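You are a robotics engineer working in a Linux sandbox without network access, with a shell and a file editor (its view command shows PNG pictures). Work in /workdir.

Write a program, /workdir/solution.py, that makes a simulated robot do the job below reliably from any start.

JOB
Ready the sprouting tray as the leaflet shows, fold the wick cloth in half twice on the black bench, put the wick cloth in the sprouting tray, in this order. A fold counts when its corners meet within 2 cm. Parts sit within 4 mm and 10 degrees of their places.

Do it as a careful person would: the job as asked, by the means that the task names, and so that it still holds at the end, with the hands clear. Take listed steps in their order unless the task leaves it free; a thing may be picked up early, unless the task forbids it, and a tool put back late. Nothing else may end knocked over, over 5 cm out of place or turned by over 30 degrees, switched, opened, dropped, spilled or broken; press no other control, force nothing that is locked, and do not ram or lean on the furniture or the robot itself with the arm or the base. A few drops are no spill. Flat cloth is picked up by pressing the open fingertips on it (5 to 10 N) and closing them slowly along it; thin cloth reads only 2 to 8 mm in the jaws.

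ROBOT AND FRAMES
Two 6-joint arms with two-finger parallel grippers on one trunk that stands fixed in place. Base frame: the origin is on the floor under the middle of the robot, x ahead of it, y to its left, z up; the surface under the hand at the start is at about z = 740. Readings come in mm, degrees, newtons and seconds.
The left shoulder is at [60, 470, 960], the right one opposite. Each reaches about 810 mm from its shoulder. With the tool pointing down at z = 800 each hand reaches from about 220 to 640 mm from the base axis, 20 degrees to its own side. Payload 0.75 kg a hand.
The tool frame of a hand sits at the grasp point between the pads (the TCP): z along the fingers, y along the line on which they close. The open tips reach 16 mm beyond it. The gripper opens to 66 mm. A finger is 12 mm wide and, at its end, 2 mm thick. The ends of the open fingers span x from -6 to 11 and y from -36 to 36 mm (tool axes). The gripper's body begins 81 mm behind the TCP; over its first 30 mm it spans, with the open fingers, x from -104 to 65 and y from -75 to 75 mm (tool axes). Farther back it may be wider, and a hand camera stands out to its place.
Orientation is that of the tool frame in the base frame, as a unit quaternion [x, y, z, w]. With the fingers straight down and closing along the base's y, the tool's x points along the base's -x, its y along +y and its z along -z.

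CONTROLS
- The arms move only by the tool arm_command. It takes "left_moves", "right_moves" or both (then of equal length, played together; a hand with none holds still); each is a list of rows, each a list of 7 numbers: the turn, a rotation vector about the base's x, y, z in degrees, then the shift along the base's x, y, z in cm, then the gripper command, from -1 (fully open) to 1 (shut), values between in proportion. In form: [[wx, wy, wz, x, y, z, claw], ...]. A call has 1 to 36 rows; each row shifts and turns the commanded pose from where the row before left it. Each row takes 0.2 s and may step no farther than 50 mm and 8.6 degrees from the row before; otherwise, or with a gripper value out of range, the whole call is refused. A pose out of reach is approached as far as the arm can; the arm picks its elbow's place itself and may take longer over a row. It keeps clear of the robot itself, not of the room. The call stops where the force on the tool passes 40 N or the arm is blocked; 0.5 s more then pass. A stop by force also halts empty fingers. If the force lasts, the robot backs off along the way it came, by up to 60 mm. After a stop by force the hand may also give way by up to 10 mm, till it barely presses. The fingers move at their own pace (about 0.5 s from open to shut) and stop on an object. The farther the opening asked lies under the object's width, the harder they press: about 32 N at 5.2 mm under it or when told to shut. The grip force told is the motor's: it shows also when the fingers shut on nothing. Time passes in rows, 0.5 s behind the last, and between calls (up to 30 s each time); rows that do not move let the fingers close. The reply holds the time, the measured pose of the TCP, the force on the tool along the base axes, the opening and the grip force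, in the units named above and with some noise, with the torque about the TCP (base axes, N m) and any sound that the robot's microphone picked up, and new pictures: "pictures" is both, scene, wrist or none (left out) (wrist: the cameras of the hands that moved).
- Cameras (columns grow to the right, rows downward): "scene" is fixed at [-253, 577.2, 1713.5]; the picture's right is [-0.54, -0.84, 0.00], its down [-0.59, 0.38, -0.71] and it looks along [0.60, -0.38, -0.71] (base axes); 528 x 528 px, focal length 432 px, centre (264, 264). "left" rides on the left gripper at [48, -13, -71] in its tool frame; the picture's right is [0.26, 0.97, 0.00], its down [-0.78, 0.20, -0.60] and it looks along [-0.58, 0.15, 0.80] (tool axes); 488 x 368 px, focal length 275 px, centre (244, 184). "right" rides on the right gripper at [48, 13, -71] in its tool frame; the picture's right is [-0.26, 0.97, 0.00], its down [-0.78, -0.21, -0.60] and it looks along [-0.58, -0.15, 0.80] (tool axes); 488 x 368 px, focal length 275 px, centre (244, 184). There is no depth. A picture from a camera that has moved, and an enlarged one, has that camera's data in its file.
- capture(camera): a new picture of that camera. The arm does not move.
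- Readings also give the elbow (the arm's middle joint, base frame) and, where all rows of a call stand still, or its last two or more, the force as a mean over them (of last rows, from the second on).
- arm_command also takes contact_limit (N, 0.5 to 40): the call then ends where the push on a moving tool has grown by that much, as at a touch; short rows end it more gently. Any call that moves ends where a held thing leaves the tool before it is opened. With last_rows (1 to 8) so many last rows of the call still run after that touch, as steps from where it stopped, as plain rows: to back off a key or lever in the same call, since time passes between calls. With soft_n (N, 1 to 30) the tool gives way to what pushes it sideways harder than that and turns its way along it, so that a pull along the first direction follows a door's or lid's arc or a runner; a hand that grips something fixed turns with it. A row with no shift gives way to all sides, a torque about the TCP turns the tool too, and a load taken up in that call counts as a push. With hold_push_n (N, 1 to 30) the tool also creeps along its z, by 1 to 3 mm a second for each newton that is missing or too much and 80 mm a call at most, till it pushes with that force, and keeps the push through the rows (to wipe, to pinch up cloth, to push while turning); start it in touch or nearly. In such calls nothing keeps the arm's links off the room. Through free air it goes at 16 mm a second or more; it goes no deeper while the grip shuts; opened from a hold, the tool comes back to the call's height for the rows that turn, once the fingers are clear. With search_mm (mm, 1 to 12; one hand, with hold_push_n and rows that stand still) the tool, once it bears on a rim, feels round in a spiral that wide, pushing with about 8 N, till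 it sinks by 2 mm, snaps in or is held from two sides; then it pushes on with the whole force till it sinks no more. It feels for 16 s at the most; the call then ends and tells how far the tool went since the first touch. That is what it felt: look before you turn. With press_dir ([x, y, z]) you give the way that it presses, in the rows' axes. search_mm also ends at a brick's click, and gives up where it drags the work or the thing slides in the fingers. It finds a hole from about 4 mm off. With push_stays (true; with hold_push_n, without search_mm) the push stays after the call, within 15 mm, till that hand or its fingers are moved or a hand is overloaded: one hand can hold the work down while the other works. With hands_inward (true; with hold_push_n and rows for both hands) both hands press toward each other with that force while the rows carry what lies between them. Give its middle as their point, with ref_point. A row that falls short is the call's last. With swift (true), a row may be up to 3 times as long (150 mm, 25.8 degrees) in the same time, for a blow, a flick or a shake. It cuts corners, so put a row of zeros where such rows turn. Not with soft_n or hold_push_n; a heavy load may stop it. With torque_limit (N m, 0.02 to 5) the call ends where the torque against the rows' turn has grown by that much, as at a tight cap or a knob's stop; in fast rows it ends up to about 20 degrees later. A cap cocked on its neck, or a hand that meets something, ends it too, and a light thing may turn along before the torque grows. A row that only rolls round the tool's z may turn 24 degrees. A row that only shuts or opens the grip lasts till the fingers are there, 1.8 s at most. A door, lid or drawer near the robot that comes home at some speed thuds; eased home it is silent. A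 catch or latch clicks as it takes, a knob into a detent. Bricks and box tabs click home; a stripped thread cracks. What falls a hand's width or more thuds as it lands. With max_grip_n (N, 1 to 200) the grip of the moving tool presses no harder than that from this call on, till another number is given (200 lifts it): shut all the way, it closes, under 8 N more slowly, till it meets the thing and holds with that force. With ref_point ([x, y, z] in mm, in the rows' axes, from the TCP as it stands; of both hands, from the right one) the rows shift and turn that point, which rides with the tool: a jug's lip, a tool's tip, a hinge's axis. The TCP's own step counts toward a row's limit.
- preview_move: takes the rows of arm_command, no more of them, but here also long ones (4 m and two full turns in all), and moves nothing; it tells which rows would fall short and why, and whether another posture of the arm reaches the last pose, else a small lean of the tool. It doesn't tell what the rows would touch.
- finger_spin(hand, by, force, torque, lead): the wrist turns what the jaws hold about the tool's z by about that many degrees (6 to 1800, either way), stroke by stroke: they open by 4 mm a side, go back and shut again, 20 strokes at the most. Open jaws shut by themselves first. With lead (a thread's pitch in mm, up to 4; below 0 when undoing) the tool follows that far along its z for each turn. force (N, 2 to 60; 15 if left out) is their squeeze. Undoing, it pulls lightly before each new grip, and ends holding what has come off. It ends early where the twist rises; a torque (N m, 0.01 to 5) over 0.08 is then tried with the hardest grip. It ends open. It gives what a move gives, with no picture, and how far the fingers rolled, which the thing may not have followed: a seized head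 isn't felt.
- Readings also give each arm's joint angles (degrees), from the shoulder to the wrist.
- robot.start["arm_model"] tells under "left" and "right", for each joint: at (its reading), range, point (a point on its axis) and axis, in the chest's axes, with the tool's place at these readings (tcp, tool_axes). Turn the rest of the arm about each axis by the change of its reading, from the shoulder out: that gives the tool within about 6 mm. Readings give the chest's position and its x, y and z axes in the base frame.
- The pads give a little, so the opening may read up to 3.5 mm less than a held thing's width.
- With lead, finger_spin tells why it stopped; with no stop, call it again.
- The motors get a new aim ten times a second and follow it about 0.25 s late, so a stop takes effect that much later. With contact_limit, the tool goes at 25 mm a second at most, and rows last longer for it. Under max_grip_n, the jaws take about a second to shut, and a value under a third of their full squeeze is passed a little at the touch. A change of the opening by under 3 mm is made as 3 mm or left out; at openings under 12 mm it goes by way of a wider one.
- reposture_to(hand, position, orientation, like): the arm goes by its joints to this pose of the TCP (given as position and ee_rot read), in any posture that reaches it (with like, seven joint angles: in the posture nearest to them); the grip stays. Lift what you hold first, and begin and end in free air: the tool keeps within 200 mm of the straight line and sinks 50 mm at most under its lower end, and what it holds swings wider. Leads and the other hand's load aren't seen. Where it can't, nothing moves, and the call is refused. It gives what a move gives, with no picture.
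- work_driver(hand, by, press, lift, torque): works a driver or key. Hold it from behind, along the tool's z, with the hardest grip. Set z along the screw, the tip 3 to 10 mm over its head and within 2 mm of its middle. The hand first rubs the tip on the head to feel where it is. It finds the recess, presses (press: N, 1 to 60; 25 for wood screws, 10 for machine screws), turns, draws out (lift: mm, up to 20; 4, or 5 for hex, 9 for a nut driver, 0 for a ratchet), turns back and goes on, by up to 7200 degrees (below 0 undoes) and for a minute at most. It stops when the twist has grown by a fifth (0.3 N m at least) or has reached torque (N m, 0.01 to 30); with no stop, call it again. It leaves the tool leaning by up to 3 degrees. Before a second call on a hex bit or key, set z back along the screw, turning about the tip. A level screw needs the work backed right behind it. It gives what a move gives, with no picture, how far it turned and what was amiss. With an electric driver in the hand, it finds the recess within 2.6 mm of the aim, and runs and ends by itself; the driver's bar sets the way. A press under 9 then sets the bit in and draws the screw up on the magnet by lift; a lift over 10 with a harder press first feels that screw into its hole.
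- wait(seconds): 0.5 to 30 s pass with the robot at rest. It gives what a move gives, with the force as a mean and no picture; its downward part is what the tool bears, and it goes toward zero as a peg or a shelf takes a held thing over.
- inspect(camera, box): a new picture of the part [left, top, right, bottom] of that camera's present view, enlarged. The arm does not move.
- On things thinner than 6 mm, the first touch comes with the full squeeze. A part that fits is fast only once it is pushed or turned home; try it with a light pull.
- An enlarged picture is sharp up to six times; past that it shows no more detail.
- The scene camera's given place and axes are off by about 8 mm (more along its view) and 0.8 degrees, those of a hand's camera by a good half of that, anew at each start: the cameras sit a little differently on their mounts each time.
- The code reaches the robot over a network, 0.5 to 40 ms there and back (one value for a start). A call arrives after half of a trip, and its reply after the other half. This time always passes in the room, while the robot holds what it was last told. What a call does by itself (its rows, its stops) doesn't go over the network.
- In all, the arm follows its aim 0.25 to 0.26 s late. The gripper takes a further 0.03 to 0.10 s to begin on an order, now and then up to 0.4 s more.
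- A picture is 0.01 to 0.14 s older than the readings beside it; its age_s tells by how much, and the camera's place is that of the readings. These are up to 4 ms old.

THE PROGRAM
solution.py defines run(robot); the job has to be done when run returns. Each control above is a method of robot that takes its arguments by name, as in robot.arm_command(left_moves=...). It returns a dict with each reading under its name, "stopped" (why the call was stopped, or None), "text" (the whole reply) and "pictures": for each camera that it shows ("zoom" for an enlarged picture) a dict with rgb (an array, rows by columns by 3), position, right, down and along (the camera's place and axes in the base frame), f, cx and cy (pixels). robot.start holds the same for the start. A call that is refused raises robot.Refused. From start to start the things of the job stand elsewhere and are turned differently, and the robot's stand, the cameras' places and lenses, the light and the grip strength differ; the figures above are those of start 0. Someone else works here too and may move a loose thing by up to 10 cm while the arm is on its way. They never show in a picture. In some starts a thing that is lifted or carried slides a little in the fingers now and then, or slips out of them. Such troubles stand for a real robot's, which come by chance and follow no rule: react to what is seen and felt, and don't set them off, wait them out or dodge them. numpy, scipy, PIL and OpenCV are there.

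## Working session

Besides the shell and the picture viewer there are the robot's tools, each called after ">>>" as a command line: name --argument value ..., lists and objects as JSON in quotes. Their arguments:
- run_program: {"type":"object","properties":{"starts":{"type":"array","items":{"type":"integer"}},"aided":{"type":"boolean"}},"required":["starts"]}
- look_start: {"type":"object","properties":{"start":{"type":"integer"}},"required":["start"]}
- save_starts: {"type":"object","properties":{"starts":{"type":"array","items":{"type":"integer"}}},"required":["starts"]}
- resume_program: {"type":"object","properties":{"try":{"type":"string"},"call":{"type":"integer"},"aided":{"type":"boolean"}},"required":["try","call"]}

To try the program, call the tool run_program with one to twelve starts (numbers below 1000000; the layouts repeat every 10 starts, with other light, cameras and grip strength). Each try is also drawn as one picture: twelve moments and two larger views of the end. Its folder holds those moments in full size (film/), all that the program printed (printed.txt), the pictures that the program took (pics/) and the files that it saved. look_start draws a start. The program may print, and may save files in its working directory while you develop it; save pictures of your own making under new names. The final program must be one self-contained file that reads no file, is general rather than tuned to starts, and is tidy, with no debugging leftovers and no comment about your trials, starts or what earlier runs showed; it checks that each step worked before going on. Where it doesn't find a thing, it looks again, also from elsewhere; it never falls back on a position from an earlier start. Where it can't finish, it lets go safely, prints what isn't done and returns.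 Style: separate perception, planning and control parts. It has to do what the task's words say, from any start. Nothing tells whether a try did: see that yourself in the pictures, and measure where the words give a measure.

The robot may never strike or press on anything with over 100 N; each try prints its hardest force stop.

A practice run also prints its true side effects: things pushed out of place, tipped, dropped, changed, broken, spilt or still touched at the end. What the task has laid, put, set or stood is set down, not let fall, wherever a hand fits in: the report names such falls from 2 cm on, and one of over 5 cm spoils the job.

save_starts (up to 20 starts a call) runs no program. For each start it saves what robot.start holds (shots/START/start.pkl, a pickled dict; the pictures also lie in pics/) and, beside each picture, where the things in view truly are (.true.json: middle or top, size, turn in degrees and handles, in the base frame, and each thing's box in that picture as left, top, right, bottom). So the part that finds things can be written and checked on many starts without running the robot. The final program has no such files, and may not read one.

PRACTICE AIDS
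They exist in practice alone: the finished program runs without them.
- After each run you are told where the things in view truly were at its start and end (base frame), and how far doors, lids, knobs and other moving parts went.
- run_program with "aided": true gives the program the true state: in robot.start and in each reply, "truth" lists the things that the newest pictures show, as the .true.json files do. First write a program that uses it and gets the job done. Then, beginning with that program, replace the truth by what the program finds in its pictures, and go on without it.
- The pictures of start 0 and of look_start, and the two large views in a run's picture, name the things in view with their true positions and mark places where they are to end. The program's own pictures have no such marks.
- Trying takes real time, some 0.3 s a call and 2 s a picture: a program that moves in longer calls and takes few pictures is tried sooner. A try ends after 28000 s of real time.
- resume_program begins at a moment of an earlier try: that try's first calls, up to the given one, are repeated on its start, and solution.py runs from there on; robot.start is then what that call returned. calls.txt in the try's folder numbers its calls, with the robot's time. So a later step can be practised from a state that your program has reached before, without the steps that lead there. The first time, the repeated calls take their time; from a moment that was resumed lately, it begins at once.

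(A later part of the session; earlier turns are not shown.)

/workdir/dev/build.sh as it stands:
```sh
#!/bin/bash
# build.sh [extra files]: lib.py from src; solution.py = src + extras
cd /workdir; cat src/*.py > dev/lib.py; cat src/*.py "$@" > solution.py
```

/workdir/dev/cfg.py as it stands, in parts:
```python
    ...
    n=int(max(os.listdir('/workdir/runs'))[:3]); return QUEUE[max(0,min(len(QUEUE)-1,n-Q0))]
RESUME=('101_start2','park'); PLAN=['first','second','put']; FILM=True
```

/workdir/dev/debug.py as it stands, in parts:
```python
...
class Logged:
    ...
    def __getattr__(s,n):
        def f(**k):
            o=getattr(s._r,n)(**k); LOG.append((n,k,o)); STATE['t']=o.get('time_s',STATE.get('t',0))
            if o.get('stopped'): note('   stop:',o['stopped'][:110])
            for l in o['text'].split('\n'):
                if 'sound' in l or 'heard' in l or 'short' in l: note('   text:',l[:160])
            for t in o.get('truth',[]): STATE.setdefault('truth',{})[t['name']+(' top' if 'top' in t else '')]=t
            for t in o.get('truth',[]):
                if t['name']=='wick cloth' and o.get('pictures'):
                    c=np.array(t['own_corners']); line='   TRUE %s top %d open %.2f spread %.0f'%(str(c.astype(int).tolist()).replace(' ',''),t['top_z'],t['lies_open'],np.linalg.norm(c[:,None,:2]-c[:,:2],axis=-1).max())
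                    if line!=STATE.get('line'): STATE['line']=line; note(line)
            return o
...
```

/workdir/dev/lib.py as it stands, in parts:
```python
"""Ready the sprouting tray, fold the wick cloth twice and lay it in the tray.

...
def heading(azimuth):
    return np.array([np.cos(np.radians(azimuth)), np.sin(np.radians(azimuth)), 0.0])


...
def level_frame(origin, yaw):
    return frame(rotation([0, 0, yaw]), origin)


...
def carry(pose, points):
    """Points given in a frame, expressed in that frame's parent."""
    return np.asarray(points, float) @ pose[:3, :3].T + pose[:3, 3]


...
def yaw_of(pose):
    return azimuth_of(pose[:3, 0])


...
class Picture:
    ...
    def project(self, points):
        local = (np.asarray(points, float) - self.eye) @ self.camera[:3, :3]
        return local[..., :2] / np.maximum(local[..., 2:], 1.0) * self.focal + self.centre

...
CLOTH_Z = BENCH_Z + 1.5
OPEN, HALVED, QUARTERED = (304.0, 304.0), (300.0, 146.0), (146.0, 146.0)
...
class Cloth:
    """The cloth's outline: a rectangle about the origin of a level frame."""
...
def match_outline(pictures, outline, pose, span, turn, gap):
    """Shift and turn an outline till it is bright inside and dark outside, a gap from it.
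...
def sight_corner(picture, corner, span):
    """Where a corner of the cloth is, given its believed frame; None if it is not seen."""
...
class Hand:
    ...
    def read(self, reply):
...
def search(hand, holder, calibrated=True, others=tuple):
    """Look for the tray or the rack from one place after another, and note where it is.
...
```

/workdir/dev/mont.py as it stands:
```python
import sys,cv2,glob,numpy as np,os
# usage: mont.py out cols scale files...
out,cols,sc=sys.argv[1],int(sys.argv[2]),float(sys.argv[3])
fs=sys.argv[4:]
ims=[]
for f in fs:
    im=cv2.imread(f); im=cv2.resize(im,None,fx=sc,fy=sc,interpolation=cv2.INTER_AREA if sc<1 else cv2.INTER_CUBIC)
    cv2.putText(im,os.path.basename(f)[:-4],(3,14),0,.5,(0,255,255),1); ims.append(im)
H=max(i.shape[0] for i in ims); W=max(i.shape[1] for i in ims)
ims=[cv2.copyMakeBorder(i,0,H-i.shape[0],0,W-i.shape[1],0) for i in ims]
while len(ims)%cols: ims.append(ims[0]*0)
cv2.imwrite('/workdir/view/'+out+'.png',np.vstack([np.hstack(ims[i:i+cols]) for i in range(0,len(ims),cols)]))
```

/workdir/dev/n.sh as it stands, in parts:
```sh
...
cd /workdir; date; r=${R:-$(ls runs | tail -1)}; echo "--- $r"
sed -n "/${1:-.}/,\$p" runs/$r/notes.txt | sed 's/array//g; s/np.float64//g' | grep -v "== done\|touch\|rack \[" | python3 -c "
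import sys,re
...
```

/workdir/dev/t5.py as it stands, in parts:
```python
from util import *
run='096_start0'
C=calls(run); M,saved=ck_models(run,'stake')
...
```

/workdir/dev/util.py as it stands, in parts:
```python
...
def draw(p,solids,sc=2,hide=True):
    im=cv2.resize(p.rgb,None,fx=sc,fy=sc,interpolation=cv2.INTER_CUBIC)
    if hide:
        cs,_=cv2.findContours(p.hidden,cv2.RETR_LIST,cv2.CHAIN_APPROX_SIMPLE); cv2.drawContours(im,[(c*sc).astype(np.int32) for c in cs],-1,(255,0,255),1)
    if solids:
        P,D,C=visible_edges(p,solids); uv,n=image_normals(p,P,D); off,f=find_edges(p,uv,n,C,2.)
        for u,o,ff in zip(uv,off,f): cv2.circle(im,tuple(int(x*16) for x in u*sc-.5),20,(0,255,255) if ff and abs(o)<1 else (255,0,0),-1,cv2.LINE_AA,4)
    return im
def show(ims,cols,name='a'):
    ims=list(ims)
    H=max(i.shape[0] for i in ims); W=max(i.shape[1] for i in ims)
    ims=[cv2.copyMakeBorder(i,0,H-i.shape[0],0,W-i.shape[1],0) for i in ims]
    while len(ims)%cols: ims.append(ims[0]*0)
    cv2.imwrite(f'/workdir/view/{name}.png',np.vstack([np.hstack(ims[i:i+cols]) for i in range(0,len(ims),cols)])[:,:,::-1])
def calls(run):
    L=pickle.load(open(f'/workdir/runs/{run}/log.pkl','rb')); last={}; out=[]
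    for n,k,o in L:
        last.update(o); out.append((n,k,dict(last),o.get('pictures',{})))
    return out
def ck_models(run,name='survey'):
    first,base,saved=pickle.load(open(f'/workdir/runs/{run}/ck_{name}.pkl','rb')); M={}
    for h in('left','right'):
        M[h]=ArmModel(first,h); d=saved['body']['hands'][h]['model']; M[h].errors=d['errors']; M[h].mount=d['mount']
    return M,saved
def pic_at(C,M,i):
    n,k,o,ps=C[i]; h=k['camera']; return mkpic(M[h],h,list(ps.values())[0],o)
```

View /workdir/view/a.png

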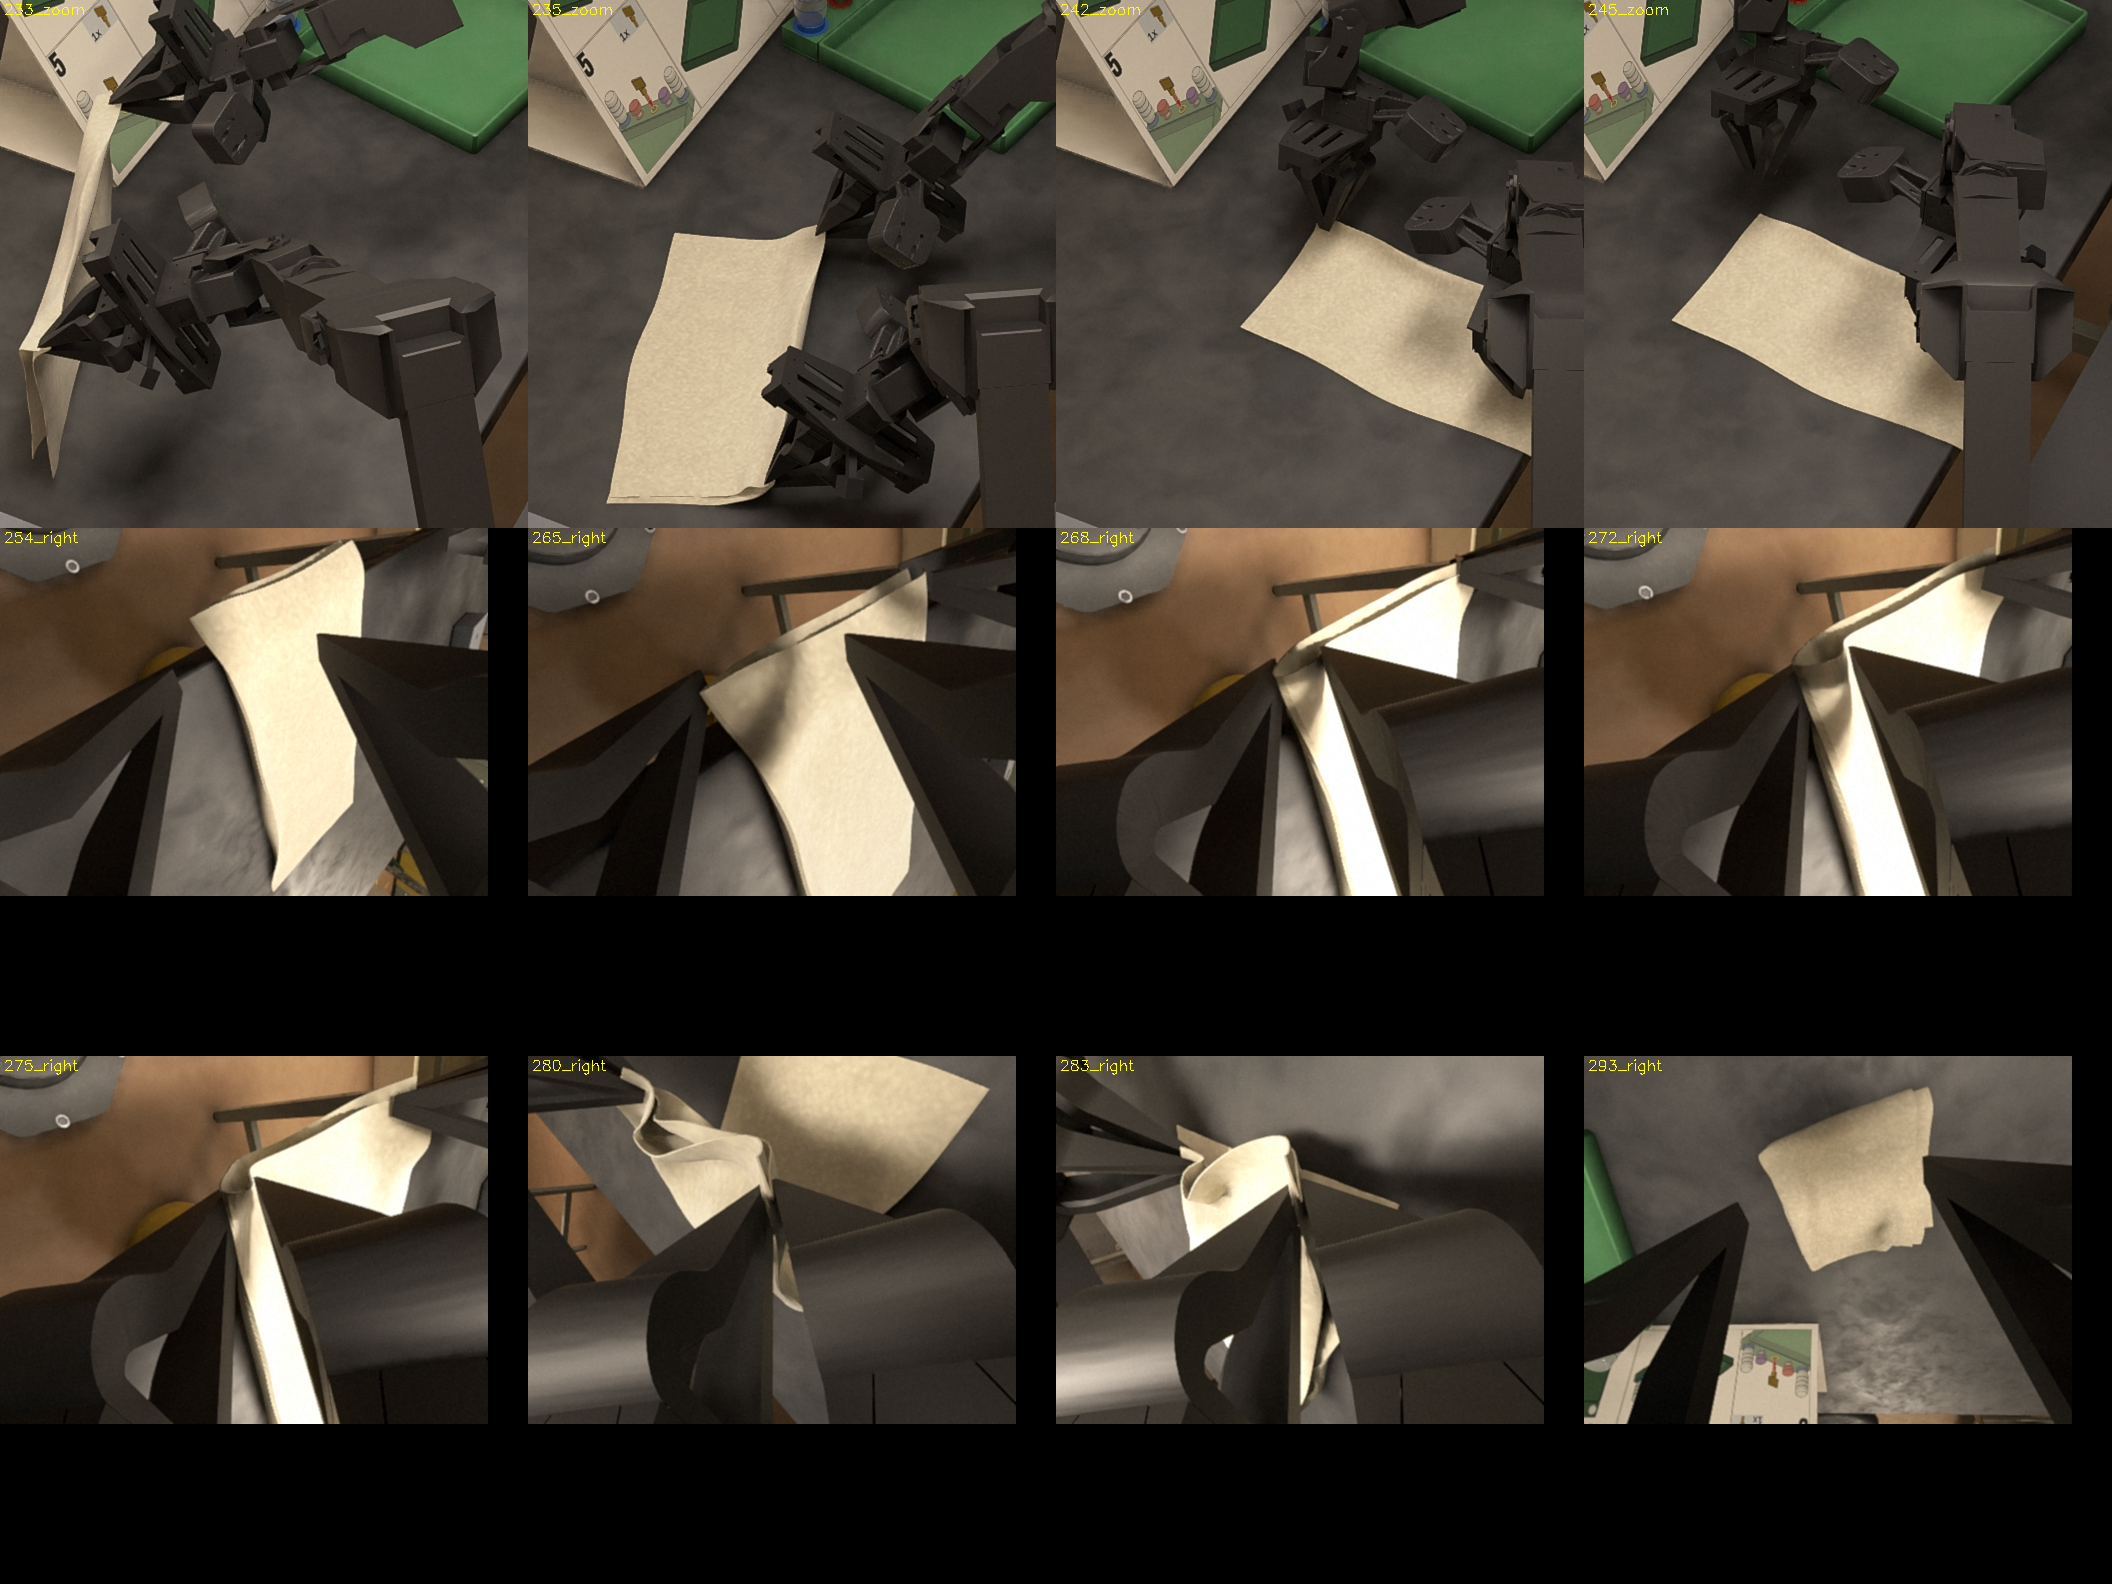

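```bash
cd /workdir && R=runs; ls $R/093_start8/pics $R/094_start16/pics $R/095_start9/pics | grep right.png | tr '\n' ' ' | cut -c1-900;  python3 dev/mont.py a 6 0.7 $R/093_start8/pics/{113,123,126,133,138}_right.png $R/093_start8/pics/137_left.png $R/094_start16/pics/{115,125,128,135,140}_right.png $R/094_start16/pics/139_left.png $R/095_start9/pics/{112,120,123,130,135}_right.png $R/095_start9/pics/134_left.png $R/102_start2/pics/{254,265,268,275,280}_right.png $R/102_start2/pics/279_left.png
```

```text
000_right.png 005_right.png 008_right.png 012_right.png 015_right.png 019_right.png 022_right.png 047_right.png 077_right.png 080_right.png 106_right.png 113_right.png 123_right.png 126_right.png 129_right.png 133_right.png 138_right.png 141_right.png 144_right.png 147_right.png 150_right.png 155_right.png 158_right.png 165_right.png 168_right.png 174_right.png 000_right.png 005_right.png 008_right.png 012_right.png 015_right.png 019_right.png 023_right.png 044_right.png 075_right.png 078_right.png 082_right.png 108_right.png 115_right.png 125_right.png 128_right.png 132_right.png 135_right.png 140_right.png 143_right.png 146_right.png 150_right.png 154_right.png 157_right.png 163_right.png 165_right.png 172_right.png 000_right.png 005_right.png 008_right.png 012_right.png 015_right.png 019_right.png 022_right.png 045_right.png 075_right.png 079_right.png 105_right.png 112_right.png 120_
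```

View /workdir/view/a.png

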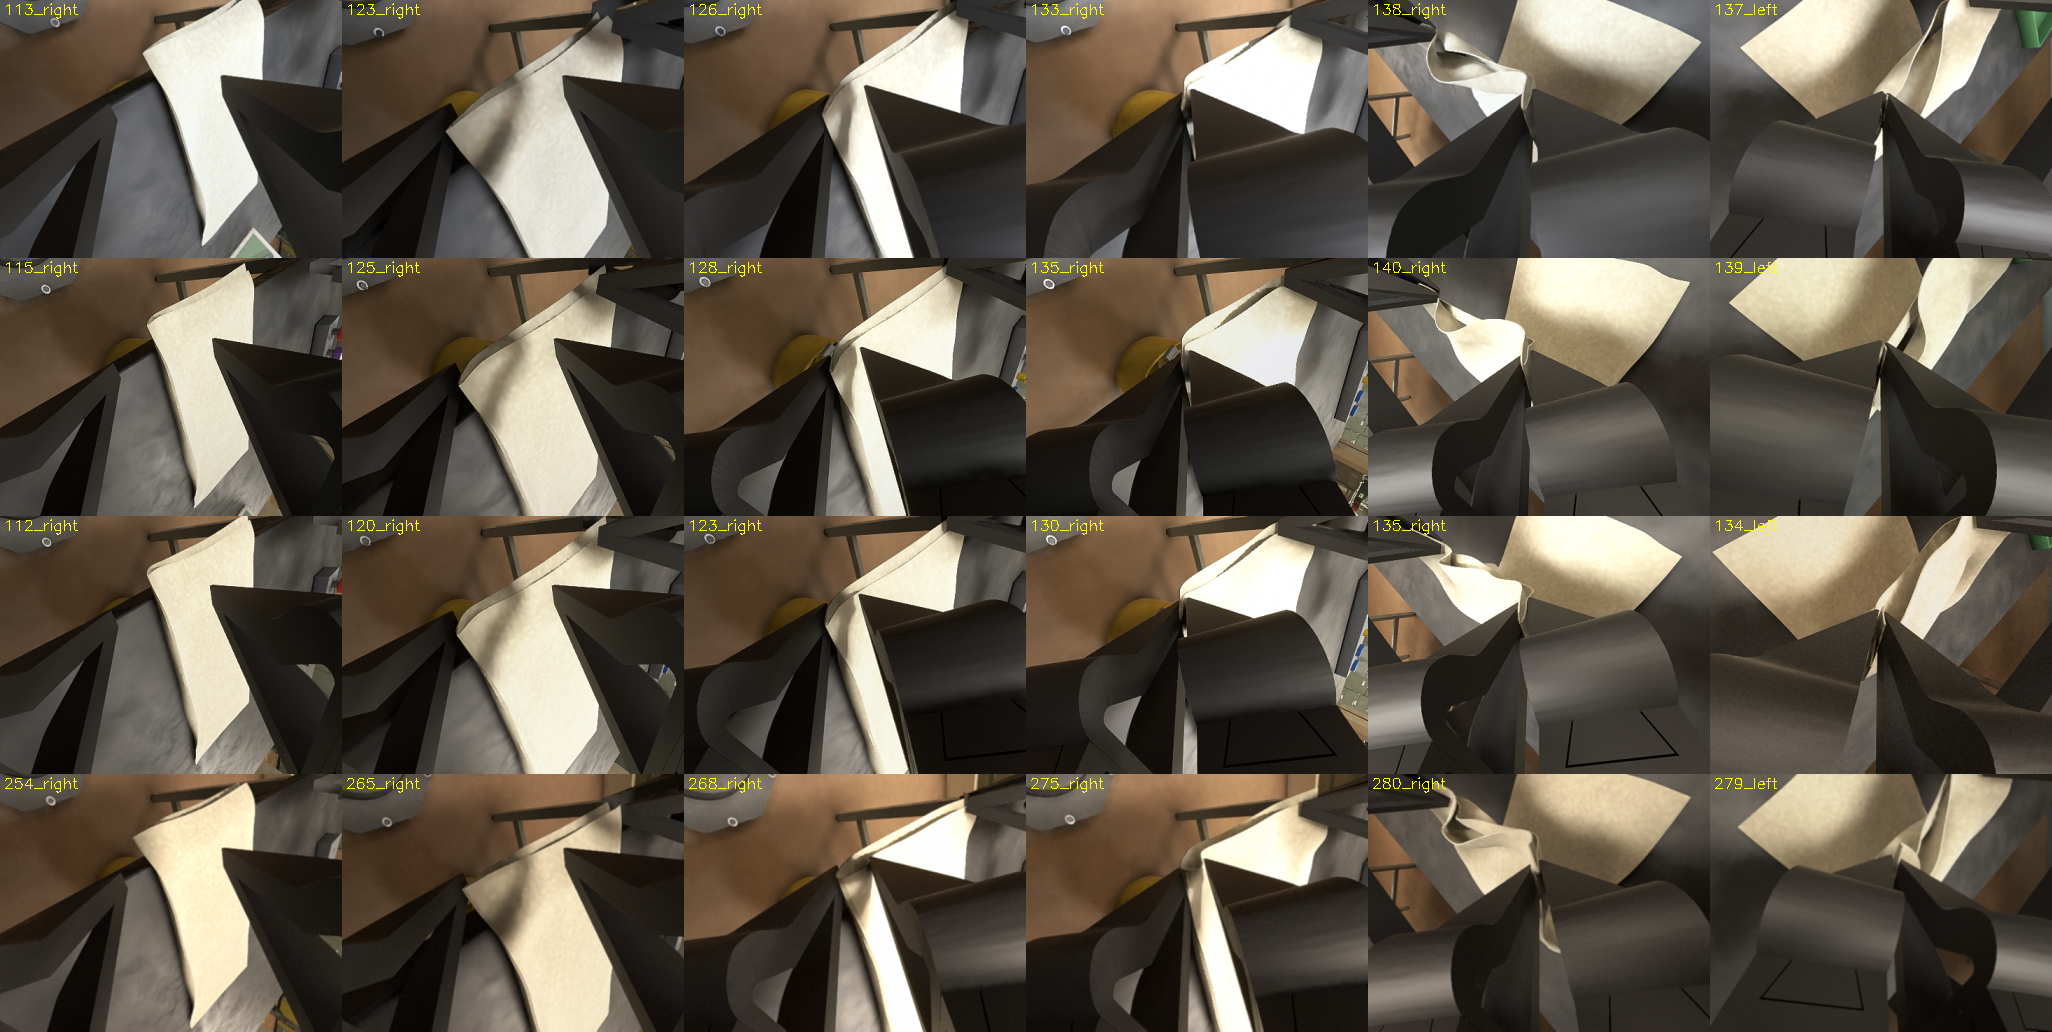

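```bash
cd /workdir && for r in 093_start8 094_start16 095_start9; do echo "=== $r"; sed -n '/closed/,/gate/p' runs/$r/notes.txt | sed 's/array//g; s/np.float64//g' | grep -v "text\|touch\|lean\|in place\| down\|==\|green\|opened" | cut -c1-150 ; done
```

```text
=== 093_start8
[111 160s] closed (([242.7,  19.2, 736.6]), 1.9) (([251.3, -81.1, 742.7]), 1.9)
[113 171s] moved [-6.5 -6.9 -5.8  2.2  0.1 -1. ] [-4.8  6.5 -5.4 -2.3  0.8  1. ]
[114 171s]    TRUE [[478,10,843],[528,41,741],[532,42,742],[475,20,849]] top 857 open 0.27 spread 63
[114 171s]   corner [535.8  29.7 741.5] [534.1  39.7 741.5]
[115 171s]   corner [ 541.8 -100.8  741.5] [ 549.5 -111.   741.5]
[116 173s] moved [-3.5 -2.9  0.9  0.   0.1  0.3] [-6.   6.3 -1.3 -0.6  0.2  0.5]
[117 173s]    TRUE [[526,24,803],[528,41,741],[532,42,742],[521,34,808]] top 812 open 0.26 spread 19
[117 173s]   corner [534.1  39.7 741.5] None
[118 173s]    TRUE [[527,24,803],[528,41,741],[532,42,742],[521,34,808]] top 812 open 0.26 spread 19
[118 173s]   corner [ 549.5 -111.   741.5] None
[119 174s] moved [-0.9 -2.1  0.4  0.1  0.   0.3] [-2.5  3.9  1.3  0.2  0.1 -0. ]
[120 174s]    TRUE [[536,25,769],[528,41,741],[532,42,742],[531,35,774]] top 780 open 0.27 spread 18
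[121 174s] landed (([531. ,  19.3, 760.4]), ([531.8,  21.4, 760. ])) (([550.7, -68.5, 761.3]), ([553.2, -72.4, 760. ]))
[123 175s]    TRUE [[549,37,761],[528,41,741],[532,42,742],[544,45,765]] top 775 open 0.28 spread 21
[126 178s]    TRUE [[550,44,742],[528,41,741],[532,42,741],[552,50,741]] top 775 open 0.28 spread 26
[127 178s] backed [537.   56.  779.2] [ 561.2 -112.   780.5]
[131 187s] folded [483.  -35.5 741.5] 10.97 0.92
[132 187s] laid [123.1 358.9] -1.25
[134 191s]   fold [406.4 -62.5 741.5]
[139 202s] pinched (([ 3.1, -0.7, -2.4]), 7.9)
[140 202s]    TRUE [[536,42,742],[515,35,741],[519,37,741],[539,43,741]] top 768 open 0.27 spread 25
[140 202s] held [409.6 -63.1 741.1]
[142 211s] moved [0.5 1.4 4.6 0.4 1.7 0.2]
[143 211s]    TRUE [[305,-142,742],[313,-156,740],[313,-153,741],[310,-136,741]] top 824 open 0.22 spread 20
[143 211s] gate [ 392.  -252.1  806.7]
=== 094_start16
[112 159s] closed (([245.7,  47.6, 739.8]), 1.7) (([255.5, -49.8, 740.9]), 2.1)
[114 170s] moved [-2.  -2.5 -7.3  1.2  0.7 -0.7] [-1.   4.3 -5.6 -2.6  0.6  0.2]
[115 170s]    TRUE [[479,29,848],[522,56,741],[530,58,741],[467,44,846]] top 859 open 0.28 spread 65
[115 170s]   corner [537.8  40.8 741.5] [531.   59.8 741.5]
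[116 170s]    TRUE [[480,28,848],[522,56,741],[530,58,741],[467,44,846]] top 859 open 0.28 spread 65
[116 170s]   corner [534.9 -78.7 741.5] [558.6 -87.4 741.5]
[117 173s] moved [-3.  -4.1 -5.2  1.   0.5 -0.3] [-7.9 10.9 -5.4 -2.7  1.3  0.8]
[118 173s]    TRUE [[523,43,769],[522,56,740],[530,58,742],[508,56,767]] top 777 open 0.27 spread 22
[119 173s] landed (([519.6,  38.7, 757.6]), ([522.7,  42.6, 763. ])) (([548. , -44.9, 757. ]), ([556.3, -55.4, 763. ]))
[121 174s]    TRUE [[525,46,769],[522,56,741],[530,58,742],[514,59,766]] top 774 open 0.27 spread 17
[124 176s]    TRUE [[529,69,748],[522,57,741],[529,60,741],[528,70,744]] top 774 open 0.28 spread 14
[125 176s] backed [519.2  68.6 768.4] [559.7 -83.1 771.3]
[129 185s] folded [483.4 -26.2 741.5] 16.79 0.93
[130 185s] laid [ 41.3 357.9] 4.94
[132 188s]   fold [413.4 -59.9 741.5]
[136 199s] pinched (([ 4.2, -2.5, -3.2]), 3.4)
[137 199s]    TRUE [[512,63,747],[508,50,741],[515,53,741],[514,64,744]] top 765 open 0.26 spread 15
[137 199s] held [417.6 -62.5 740.3]
[138 207s] moved [-0.8  1.5 -2.   0.2  2.4 -0.6]
[139 207s]    TRUE [[361,-137,747],[377,-144,741],[375,-136,741],[363,-135,744]] top 816 open 0.23 spread 17
[139 207s] gate [ 469.4 -224.3  800.2]
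=== 095_start9
[108 161s] closed (([247. ,  36.2, 738.1]), 1.8) (([256.4, -58.4, 743.3]), 2.0)
[110 172s] moved [-3.2 -2.1 -6.9  2.4  0.8 -0.3] [-3.6  3.5 -4.7 -2.3  0.3  0.7]
[111 172s]    TRUE [[480,22,854],[530,50,741],[538,52,741],[469,35,853]] top 861 open 0.26 spread 71
[111 172s]   corner [537.3  33.5 741.5] [536.5  46.4 741.5]
[112 172s]   corner [541.2 -89.9 741.5] [543.2 -99.3 741.5]
[113 175s] moved [-4.8 -3.3 -5.9  2.7  0.9 -0.8] [-8.   6.1 -6.2 -2.   0.7  0.8]
[114 175s]    TRUE [[529,33,774],[530,50,741],[538,52,742],[515,44,773]] top 777 open 0.26 spread 24
[115 175s] landed (([520.7,  18.9, 756.5]), ([525.8,  21.7, 763. ])) (([531. , -61.6, 756.3]), ([539.2, -67.4, 763. ]))
[117 176s]    TRUE [[538,39,768],[530,51,741],[538,53,742],[525,45,767]] top 773 open 0.26 spread 15
[120 178s]    TRUE [[544,38,753],[535,42,741],[543,43,742],[529,46,743]] top 773 open 0.26 spread 17
[121 178s] backed [520.6  47.4 771. ] [531.6 -95.3 768.5]
[125 187s] folded [472.8 -31.3 741.5] -0.00 0.96
[126 187s] laid [137.  356.7] -21.25
[128 191s]   fold [397.  -43.3 741.5]
[133 202s] pinched (([ 4.7, -2.4, -1.7]), 5.9)
[134 202s]    TRUE [[534,38,750],[526,39,741],[534,40,742],[521,43,742]] top 767 open 0.25 spread 14
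[134 202s] held [401.9 -45.9 741.8]
[136 212s] moved [-0.7  4.1  3.9 -0.5  3.1 -0.1]
[137 212s]    TRUE [[309,-173,742],[316,-186,741],[312,-179,742],[312,-186,743]] top 821 open 0.20 spread 15
[137 212s] gate [ 418.6 -253.5  806.1]
```

```bash
cd /workdir && ls runs/030_start3 | head -20; ls dev; for r in $(ls runs | sed -n '14,64p'); do echo "$r: $(grep -c . runs/$r/notes.txt 2>/dev/null) $(grep '== ' runs/$r/notes.txt 2>/dev/null | grep -v done | awk '{print $NF}' | tr '\n' ' ') | $(grep -i 'pinched' runs/$r/notes.txt 2>/dev/null | sed 's/array//g' | tail -1 | cut -c1-90)"; done
```

```text
calls.txt
film
film.png
log.pkl
notes.txt
pics
printed.txt
solution.py
a1.py
a10.py
a11.py
a2.py
a3.py
a4.py
a5.py
a6.py
a7.py
a8.py
a9.py
base.py
build.sh
c1.py
c2.py
c3.py
c4.py
c5.py
c6.py
c7.py
cam.py
cfg.py
cmd.py
cmd2.py
debug.py
dims.py
dims2.py
dims3.py
dims4.py
e1.py
e2.py
e3.py
e4.py
e5.py
e6.py
ed.py
exp.py
fit.py
kin.py
last.sh
lib.py
m1.py
m2.py
m3.py
m4.py
m5.py
m6.py
m7.py
m8.py
mont.py
n.sh
n1.py
n2.py
nt.sh
old_70_parts_v1.py
old_80_cloth_v1.py
old_80_cloth_v2.py
old_80_cloth_v3.py
old_80_cloth_v4.py
old_80_cloth_v5.py
old_80_cloth_v6.py
old_80_cloth_v7.py
old_80_cloth_v8.py
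old_80_cloth_v9.py
old_90_run_v8.py
pm.sh
r1.py
r2.py
rep.sh
rep2.sh
t.py
t1.py
t2.py
t3.py
t4.py
t5.py
t6.py
t_scene.py
undef.py
util.py
x1.py
012_start2: 118 exp  | 
013_start3: 35 survey fetch feeder1 feeder2  | 
014_start3: 79 feeder2 red purple stake return  | 
015_start3: 26 fold1  | [184 251s] pinched right [ 640.4 -170.3  744.1] 0.00 [-3.7 -5.1  8.8] None
016_start3: 73 pinches  | [236 302s] pinched right [ 661.6 -128.5  744. ] 44.80 [3.5 1.4 8.6] None
017_start3: 35 fold1 fold2  | [209 285s] pinched right [-8.2  1.1 -0.4 -1.  -1.1  2.5] 5.20 [-1.8 -1.  14. ]
018_start3: 30 fold1  | 
019_start3: 21 fold1  | 
020_start3: 13 fold1  | 
021_start3: 33 fold1 fold2  | 
022_start3: 14 two  | 
023_start3: 13 one  | 
024_start3: 16 ends  | 
025_start3: 17 f2  | 
026_start3: 14 ends2  | 
027_start3: 4 ends3  | 
028_start3: 4 ends3  | 
029_start3: 4 ends3  | 
030_start3: 4 ends3  | 
031_start3: 10 ends3  | 
032_start3: 10 ends3  | 
033_start3: 10 ends3  | 
034_start3: 19 fold1 peek  | 
035_start3: 14 fold2  | 
036_start3: 14 fold2  | 
037_start3: 14 f2  | 
038_start3: 14 f2  | 
039_start3: 16 scoop  | 
040_start3: 16 scoop  | 
041_start3: 12 f2  | 
042_start3: 11 f2  | 
043_start3: 11 f2  | 
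044_start3: 7 f2  | 
045_start3: 13 f2  | 
046_start3: 4 f2  | 
047_start3: 45 probe  | 
048_start3: 8 fold1x  | 
049_start3: 31 fold2x  | 
050_start3: 38 first second  | [180 258s] pinched right [ 0.9  0.9 -1.2  0.2  0.2 -0.6] 2.00 [-1.9 -2.  11. ]
051_start3: 31 first second  | [180 259s] pinched right [-0.5 -0.5 -1.4 -0.3 -0.   0.2] 2.00 [ 2.7  0.5 12.7]
052_start3: 41 probe  | 
053_start3: 27 second  | 
054_start3: 46 first second  | [179 258s] pinched right [-0.3  0.2 -1.2  0.2  0.1 -0.3] 2.00 [-3.2 -1.2 11. ]
055_start3: 14 roll_carry  | 
056_start3: 16 roll_carry  | 
057_start3: 20 press_drag  | 
058_start3: 31 first second  | [181 260s] pinched right [-0.7  0.6 -1.1  0.   0.1  0.1] 2.00 [-1.1 -0.2  9.2]
059_start3: 32 first second  | [179 257s] pinched right [-0.1  0.8 -1.4  0.1 -0.1  0.1] 2.00 [-0.3 -0.4 11.8]
060_start3: 58 first second  | [182 260s] pinched right [ 0.6 -0.7 -1.2  0.  -0.1 -0.2] 5.20 [-0.2  0.8 10.4]
061_start3: 66 second put  | 
062_start17: 195 survey fetch feeder1 feeder2 red purple stake return first second put  | [187 276s] pinched (([ 0.3,  0.3, -1.3]), 4.6) (([-1.9,  0.1, -1. ]), 2.0)
```

```bash
cd /workdir && for r in 022 023 025 027 030 033 035 037 039 041 043 045 046; do echo "=== $r"; sed -n '/development harness/,$p' runs/${r}_start3/solution.py | grep -n "^RESUME\|^PLAN\|^PUSH\|^[A-Z_,]*=" | tail -2 | cut -c1-200; grep -v "^\[.*== " runs/${r}_start3/notes.txt | sed 's/array//g' | cut -c1-150 | head -4; done 2>&1 | head -90; sed -n '/^def f2/,/^def [a-z]/p' runs/046_start3/solution.py | head -50
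```

```text
=== 022
163:RESUME=('021_start3','fold1')
164:PLAN=['two']; W2=60; DX=-10; AZ=179; TILT=0; PUSH=8; STOPS=[48,36,24,14,0]
[201 0s]    cloth [[424, 88, 741], [426, -215, 741], [436, -219, 741], [427, 84, 741]] 755.00
[206 277s] down [ 0.7  1.3  2.2  0.3 -0.1  0.4] [-5.7 -7.1  2.7]
[207 278s] pressed [-0.4  0.5 -2.8  0.1  0.1  0.5] [5.1 4.6 9. ]
[210 279s] closing 48 46.40 [-0.3  0.4 -2.9  0.1  0.1  0.5] [-0.8 -1.4  8. ]
=== 023
174:RESUME=('021_start3','fold1')
175:PLAN=['one']; W2=60; DX=-65; AZ=0; TILT=0; PUSH=8
[201 0s]    cloth [[424, 88, 741], [426, -215, 741], [436, -219, 741], [427, 84, 741]] 755.00
[206 274s] down [ 1.7  0.   0.8  0.4 -0.4 -0.5] [-5.3 -6.   2.4]
[207 275s] pressed [ 0.6 -0.7 -2.8  0.3  0.1 -0.2] [-0.9  1.2  9.2]
[209 279s] closed right [ 0.7 -1.6 -3.   0.1  0.2 -0.2] 8.40 [-3.6 -3.   8.1]
=== 025
215:RESUME=('021_start3','fold1')
216:PLAN=['f2']; W2=46; TL=40; TR=0; XL=-122; XR=-18; YH=40; STRETCH=0
[201 0s]    cloth [[424, 88, 741], [426, -215, 741], [436, -219, 741], [427, 84, 741]] 755.00
[206 276s] down [ 0.4  0.3  1.1  0.2 -0.2 -0.3] [ 0.5 -4.2  5.1]
[206 276s] down [ 2.  -0.5 -1.5  0.1 -0.1 -0.2] [-0.6 -0.4  2.8]
[207 277s] pressed [-0.2  1.8  1.5 -1.   1.8  1.2] [ 5.1 -7.4 14.4]
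=== 027
262:PLAN=['ends3']; Q0=29
263:QUEUE=[(8,[(55,22,46,12,200),(55,30,46,12,200)]),(8,[(61,30,46,12,11),(64,22,46,12,11)]),(16,[(55,22,44,18,11),(50,26,44,18,200)]),(16,[(49,26,46,8,11),(58,26,46,8,200)])]
[201 0s]    cloth [[424, 88, 741], [426, -215, 741], [436, -219, 741], [427, 84, 741]] 755.00
[201 0s] 29 8 [(55, 22, 46, 12, 200), (55, 30, 46, 12, 200)]
[204 273s] pressed [(45.6, 0.1, 15.2), (45.6, 0.0, 14.5)] [370.3  63.3 741.8] [ 375.3 -185.6  741.8]
=== 030
262:PLAN=['ends3']; Q0=29
263:QUEUE=[(8,[(55,22,46,12,200),(55,30,46,12,200)]),(8,[(61,30,46,12,11),(64,22,46,12,11)]),(16,[(55,22,44,18,11),(50,26,44,18,200)]),(16,[(49,26,46,8,11),(58,26,46,8,200)])]
[201 0s]    cloth [[424, 88, 741], [426, -215, 741], [436, -219, 741], [427, 84, 741]] 755.00
[201 0s] 32 16 [(49, 26, 46, 8, 11), (58, 26, 46, 8, 200)]
[204 273s] pressed [(45.6, 0.0, 10.2), (45.6, 0.0, 10.6)] [376.9  59.4 741.8] [ 371.5 -189.7  741.8]
=== 033
262:PLAN=['ends3']; Q0=33
263:QUEUE=[(8,[(55,22,46,8,200),(55,30,46,8,200)]),(16,[(61,30,46,8,11),(64,22,46,8,11)]),(16,[(49,26,42,8,11),(50,26,42,8,200)])]
[201 0s]    cloth [[424, 88, 741], [426, -215, 741], [436, -219, 741], [427, 84, 741]] 755.00
[201 0s] 35 16 [(49, 26, 42, 8, 11), (50, 26, 42, 8, 200)]
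[204 273s] pressed [(41.6, 0.1, 11.3), (41.6, 0.0, 10.7)] [376.6  59.5 741.8] [ 379.1 -188.9  741.8]
[205 287s] half [(12.4, 2.2, 12.1), (14.4, 2.4, 11.1)] [373.1  56.1 741.6] [ 380.1 -185.3  741.8]
=== 035
270:RESUME=('034_start3','peek')
271:PLAN=['fold2']; W2=46; TL=28; XL=13; XR=-8; YH=40; STRETCH=0
[203 284s] [(([310. , -76.2, 742. ]), np.float32(-0.08689284)), (([308. , -53.2, 742. ]), np.float32(-0.08377407)), (([308.5, -30.2, 742. ]), np.float
[204 284s] [(([456.5, -76.2, 745. ]), np.float32(-0.10584147)), (([456.5, -53.2, 745. ]), np.float32(-0.09195012)), (([457. , -30.2, 745. ]), np.float
[207 289s] pressed [ 1.9  1.4  0.  -0.9  1.2  1.3] [ 1.4 -2.5 14.1]
[208 289s] pressed [-1.6 -2.1 -1.6 -0.2  0.3 -0.4] [-1.3 -1.3  9.1]
=== 037
187:PA=[[(0,-5,145,-10),(0,60,150,-20)],[(0,35,128,-20),(0,-20,108,-20)],[(0,-60,70,-20),(0,-115,20,-20),(0,-140,10,-20)],[(0,-185,10,-20)]]
188:QUEUE=[dict(XL=12.5,XR=0,S=8,path=PA),dict(XL=9,XR=0,S=8,path=PA)]
[200 0s] {'XL': 9, 'XR': 0, 'S': 8, 'path': [[(0, -5, 145, -10), (0, 60, 150, -20)], [(0, 35, 128, -20), (0, -20, 108, -20)], [(0, -60, 70, -20), (0, 
[212 292s] pressed [-0.1  0.2 -0.1 -0.7  1.1  0.9] [-0.5  6.2 15.3]
[213 292s] pressed [-2.3 -3.2 -1.5 -0.5  0.3 -0.1] [ 0.3 -1.7  9.6]
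[216 304s] closed left [-1.5 -1.2 -0.6 -1.2  1.7  1.4] 3.60 [ 0.   4.5 12.2]
=== 039
213:RESUME=('034_start3','peek'); PLAN=['scoop']; Q0=39
214:QUEUE=[[(6,14,46,8),(6,14,62,8)],[(6,22,62,8),(6,22,46,8)]]
[200 0s] [(6, 14, 46, 8), (6, 14, 62, 8)]
[201 0s]    cloth [[310, 100, 741], [310, -203, 742], [312, -206, 741], [316, 96, 741]] 752.00
[203 283s] corner [318.4 102.7 742. ] 24
[204 283s] corner [ 310.3 -203.1  742. ] 32
=== 041
216:PA=[[(0,-5,145,-10),(0,60,150,-20)],[(0,35,128,-20),(0,-20,108,-20),(0,-60,70,-20),(0,-115,20,-20),(0,-140,10,-20),(0,-160,10,-20)]]
217:QUEUE=[dict(XL=12.5,XR=0,S=8,YO=5,path=PA),dict(XL=12.5,XR=-2,S=12,YO=5,path=PA),dict(XL=14,XR=-2,S=12,YO=5,path=PA)]
[200 0s] {'XL': 12.5, 'XR': 0, 'S': 8, 'YO': 5, 'path': [[(0, -5, 145, -10), (0, 60, 150, -20)], [(0, 35, 128, -20), (0, -20, 108, -20), (0, -60, 70, 
[207 288s] pressed [ 0.9  1.2  0.  -0.8  1.2  1.2] [ 0.2  2.  11.5]
[208 288s] pressed [-1.1 -2.3 -1.6 -0.3  0.2 -0.3] [-5.3 -7.3  9.7]
[210 291s]    stop: stopped in row 5 (right hand): the held thing left the tool; the commanded pose is now the measured one
=== 043
216:PA=[[(0,-5,145,-10),(0,60,150,-20)],[(0,35,128,-20),(0,-20,108,-20),(0,-60,70,-20),(0,-115,20,-20),(0,-140,10,-20),(0,-160,10,-20)]]
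217:QUEUE=[dict(XL=12.5,XR=0,S=8,YO=5,path=PA),dict(XL=12.5,XR=-2,S=12,YO=5,path=PA),dict(XL=14,XR=-2,S=12,YO=5,path=PA)]
[200 0s] {'XL': 14, 'XR': -2, 'S': 12, 'YO': 5, 'path': [[(0, -5, 145, -10), (0, 60, 150, -20)], [(0, 35, 128, -20), (0, -20, 108, -20), (0, -60, 70, 
[208 289s] pressed [ 0.3  0.   0.1 -0.8  1.1  1.2] [ 0.8  0.5 12.6]
[209 289s] pressed [-1.2 -0.8 -1.8  0.  -0.1  0.2] [-4.7 -5.3  8.7]
[212 301s] closed left [ 1.   1.7 -0.5 -1.1  1.6  1.9] 2.00 [ 2.1 -1.  11.8]
=== 045
218:PA=[[(380,-50,160,-10),(340,-20,175,-50),(255,0,175,-90,-10),(245,0,110,-90,-20)],[(250,0,25,-90,-25)],[(340,0,18,-90,-25)],[(410,0,15,-90,-15),(460,0,10,-90,-5)]]
219:QUEUE=[dict(XL=13,XR=-2,S=12,YO=0,path=PA)]
[200 0s] {'XL': 13, 'XR': -2, 'S': 12, 'YO': 0, 'path': [[(380, -50, 160, -10), (340, -20, 175, -50), (255, 0, 175, -90, -10), (245, 0, 110, -90, -20)
[210 292s]    stop: stopped in row 4 (right hand): the held thing left the tool; the commanded pose is now the measured one
[212 295s] closed left [ 0.1  0.2  0.1 -1.8  3.   3. ] 1.20 [ 0.2 -1.5  1. ]
[212 295s] closed right [-2.1 -1.8 -1.5  0.1 -0.   0.2] 8.00 [5.  4.5 9.4]
=== 046
219:PA=[[(380,-50,160,-10),(340,-20,175,-50),(255,0,175,-90,-10),(245,0,110,-90,-20)],[(250,0,25,-90,-25)],[(340,0,18,-90,-25)],[(410,0,15,-90,-15),(460,0,10,-90,-5)]]
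220:QUEUE=[dict(XL=13,XR=-2,S=12,YO=0,path=PA)]
[200 0s] {'XL': 13, 'XR': -2, 'S': 12, 'YO': 0, 'path': [[(380, -50, 160, -10), (340, -20, 175, -50), (255, 0, 175, -90, -10), (245, 0, 110, -90, -20)
[209 292s] closed left [-0.7  1.8 -0.4 -1.2  2.   2.2] 0.00 [-0.5  0.  13.7]
[209 292s] closed right [-4.1 -1.9 -1.7 -0.4  0.5  0.2] 1.60 [-2.6 -2.5 10.9]
def f2(job):
    q=queued(); note(q)
    b=job.body; L,R=job.left,job.right; b.call('capture',camera='scene'); c=cl(); w=46
    xe=c[:,0].mean(); ym=c[:,1].mean()+q.get('YO',0)
    for h in (L,R): h.aperture=w
    tilt={L:q.get('TL',28),R:0}
    P={L:np.array([xe,ym,742]),R:np.array([xe+146,ym,745])}
    b.move({h:over(h,aimed(P[h]+[(-4 if h is L else 10),0,36],0,tilt[h]),850) for h in P})
    p=L.look(); e=[edge_at(p,P[L]+[0,y,0],-heading(0)) for y in(-23,0,23)]; P[L]=np.array([(e[0][0][0]+e[2][0][0])/2+q['XL'],ym,744])
    p=R.look(); e=[edge_at(p,P[R]+[0,y,0],heading(0)) for y in(-23,0,23)]; P[R]=np.array([(e[0][0][0]+e[2][0][0])/2+q['XR'],ym,743])
    G={h:aimed(P[h],0,tilt[h]) for h in P}
    pinch(b,G)
    if min(h.opening for h in P)<.8: raise Trouble('missed')
    A={h:h.tip for h in P}; half=(A[R][0]-A[L][0]+q['S'])/2; xm=(A[R][0]+A[L][0])/2
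    def at(h,x,y,z,yaw,lean=0):
        s=1 if h is R else -1
        p=aimed([x,y,742+z]+s*half*heading(yaw),yaw,tilt[h])
        return turned(p,heading(yaw)*lean,carry(p,FINGERTIP))
    for ts in [[(xm,ym,50,0)]+q['path'][0]]+q['path'][1:]:
        b.move({h:[at(h,*t) for t in ts] for h in P},speed=STEADY); zoom(job,(340,-30,760),200)
        if min(h.opening for h in P)<.8: raise Trouble('lost')
        if ts[-1][2]>100:
            for h in P: h.look()
    b.set_openings({h:18 for h in P},1)
    b.move({h:[shifted(h.pose,UP*70)] for h in P},speed=SLOW*2)
    for h in P: h.look()
    away(job); note('SPREAD',spread())
def tcl(job):
```

```bash
cd /workdir/dev && ./build.sh >/dev/null; cat > g1.py <<'E'
from util import *
import lib,re
ims=[]
for run,ck in (('093_start8',)*2,('094_start16',)*2,('095_start9',)*2,('096_start0',)*2,('099_start1',)*2,('101_start2',)*2,('102_start2',)*2):
    M,saved=ck_models(ck,'first'); C=calls(run); base=0
    txt=open(f'/workdir/runs/{run}/notes.txt').read()
    first=int(re.match(r'\[(\d+)',txt)[1]) if run[:3] in('099','102') else 0
    m=re.search(r'\[(\d+) \d+s\] folded \[([^\]]*)\] (\S+)',txt); i=int(m[1])-first
    cl=Cloth(level_frame([float(v) for v in m[2].split()],float(m[3])),HALVED)
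    p=pic_at(C,M,i)
    tr=[t for t in C[i][2]['truth'] if t['name']=='wick cloth'][0]['own_corners']
    e=re.findall(r'overhang (\w+) \[[^\]]*\] (\S+) \[[^\]]*\] (\S+)',txt)[:2]
    fl=sight_corner(p,cl.corner(1,1),22.); fr=sight_corner(p,cl.corner(1,-1),22.)
    print(run,'true',np.array(tr)[[1,2]][:,:2].ravel(),'seen',fl,fr,'fit',cl.corner(1,1)[:2,3],e, 'by_len %.1f true %.1f'%(300-(fl[0]-float(e[1][1])) if fl is not None else 0, 300-(tr[2][0]-270)))
# the missed corner
M,saved=ck_models('102_start2','second'); C=calls('102_start2')
for h in M: M[h].rise=saved['body']['hands'][h]['model']['rise']
p=pic_at(C,M,242-185)
for c in ([543.2,19.7],[535,30],[528,41]):
    corner=level_frame([*c,CLOTH_Z],-6.3-135)
    legs, steps = np.array([heading(45), heading(-45)]), np.arange(4.0, 44.0, 2.0)
    outline = ((legs[:, None] * steps[:, None]).reshape(-1, 3), np.repeat(legs[::-1], len(steps), 0))
    pose,s,mm=match_outline([p],outline,corner,25.,14.,2.5)
    print(c,pose[:2,3],yaw_of(pose),s.sum(),mm.sum(),sight_corner(p,corner,25.))
    im=draw(p,None)
    for u in p.project(carry(pose,outline[0])): cv2.circle(im,tuple(int(x*2) for x in u),2,(255,0,0),-1)
    ims.append(im)
show(ims,2)
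E
python3 g1.py
```

```text
093_start8 true [535.  38. 540.  38.] seen [541.46  36.22 741.5 ] [ 539.95 -114.    741.5 ] fit [543.03  34.07] [('left', '267.00', '31.00'), ('right', '266.50', '22.82')] by_len 25.0 true 30.0
094_start16 true [539.  48. 546.  49.] seen [544.32  50.56 741.5 ] [531.12 -98.11 741.5 ] fit [545.25  49.  ] [('left', '267.50', '28.20'), ('right', '269.50', '26.31')] by_len 25.2 true 24.0
095_start9 true [540.  45. 547.  47.] seen [546.17  45.44 741.5 ] [ 539.16 -107.21  741.5 ] fit [547.79  41.45] [('left', '266.00', '27.54'), ('right', '266.00', '22.93')] by_len 19.8 true 23.0
096_start0 true [547.  50. 551.  49.] seen [544.   57.1 741.5] [540.1  -93.75 741.5 ] fit [546.72  57.18] [('left', '269.00', '20.40'), ('right', '254.50', '9.81')] by_len 10.5 true 19.0
099_start1 true [548.  38. 552.  38.] seen [544.91  30.26 741.5 ] [ 534.36 -119.74  741.5 ] fit [545.42  29.58] [('left', '260.50', '20.78'), ('right', '260.00', '9.34')] by_len 15.1 true 18.0
101_start2 true [534.  34. 539.  33.] seen [544.52  30.83 741.5 ] [ 538.71 -120.09  741.5 ] fit [548.32  29.58] [('left', '269.00', '25.74'), ('right', '267.00', '25.30')] by_len 22.5 true 31.0
102_start2 true [537.  35. 542.  36.] seen [547.4   32.39 741.5 ] [ 539.73 -119.51  741.5 ] fit [551.02  29.64] [('left', '269.00', '23.95'), ('right', '267.00', '24.74')] by_len 19.6 true 28.0
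[543.2, 19.7] [534.27  39.34] -132.9 24 24 None
[535, 30] [533.21  40.71] -127.30000000000003 23 23 None
[528, 41] [533.36  39.21] -132.9 23 23 None
```

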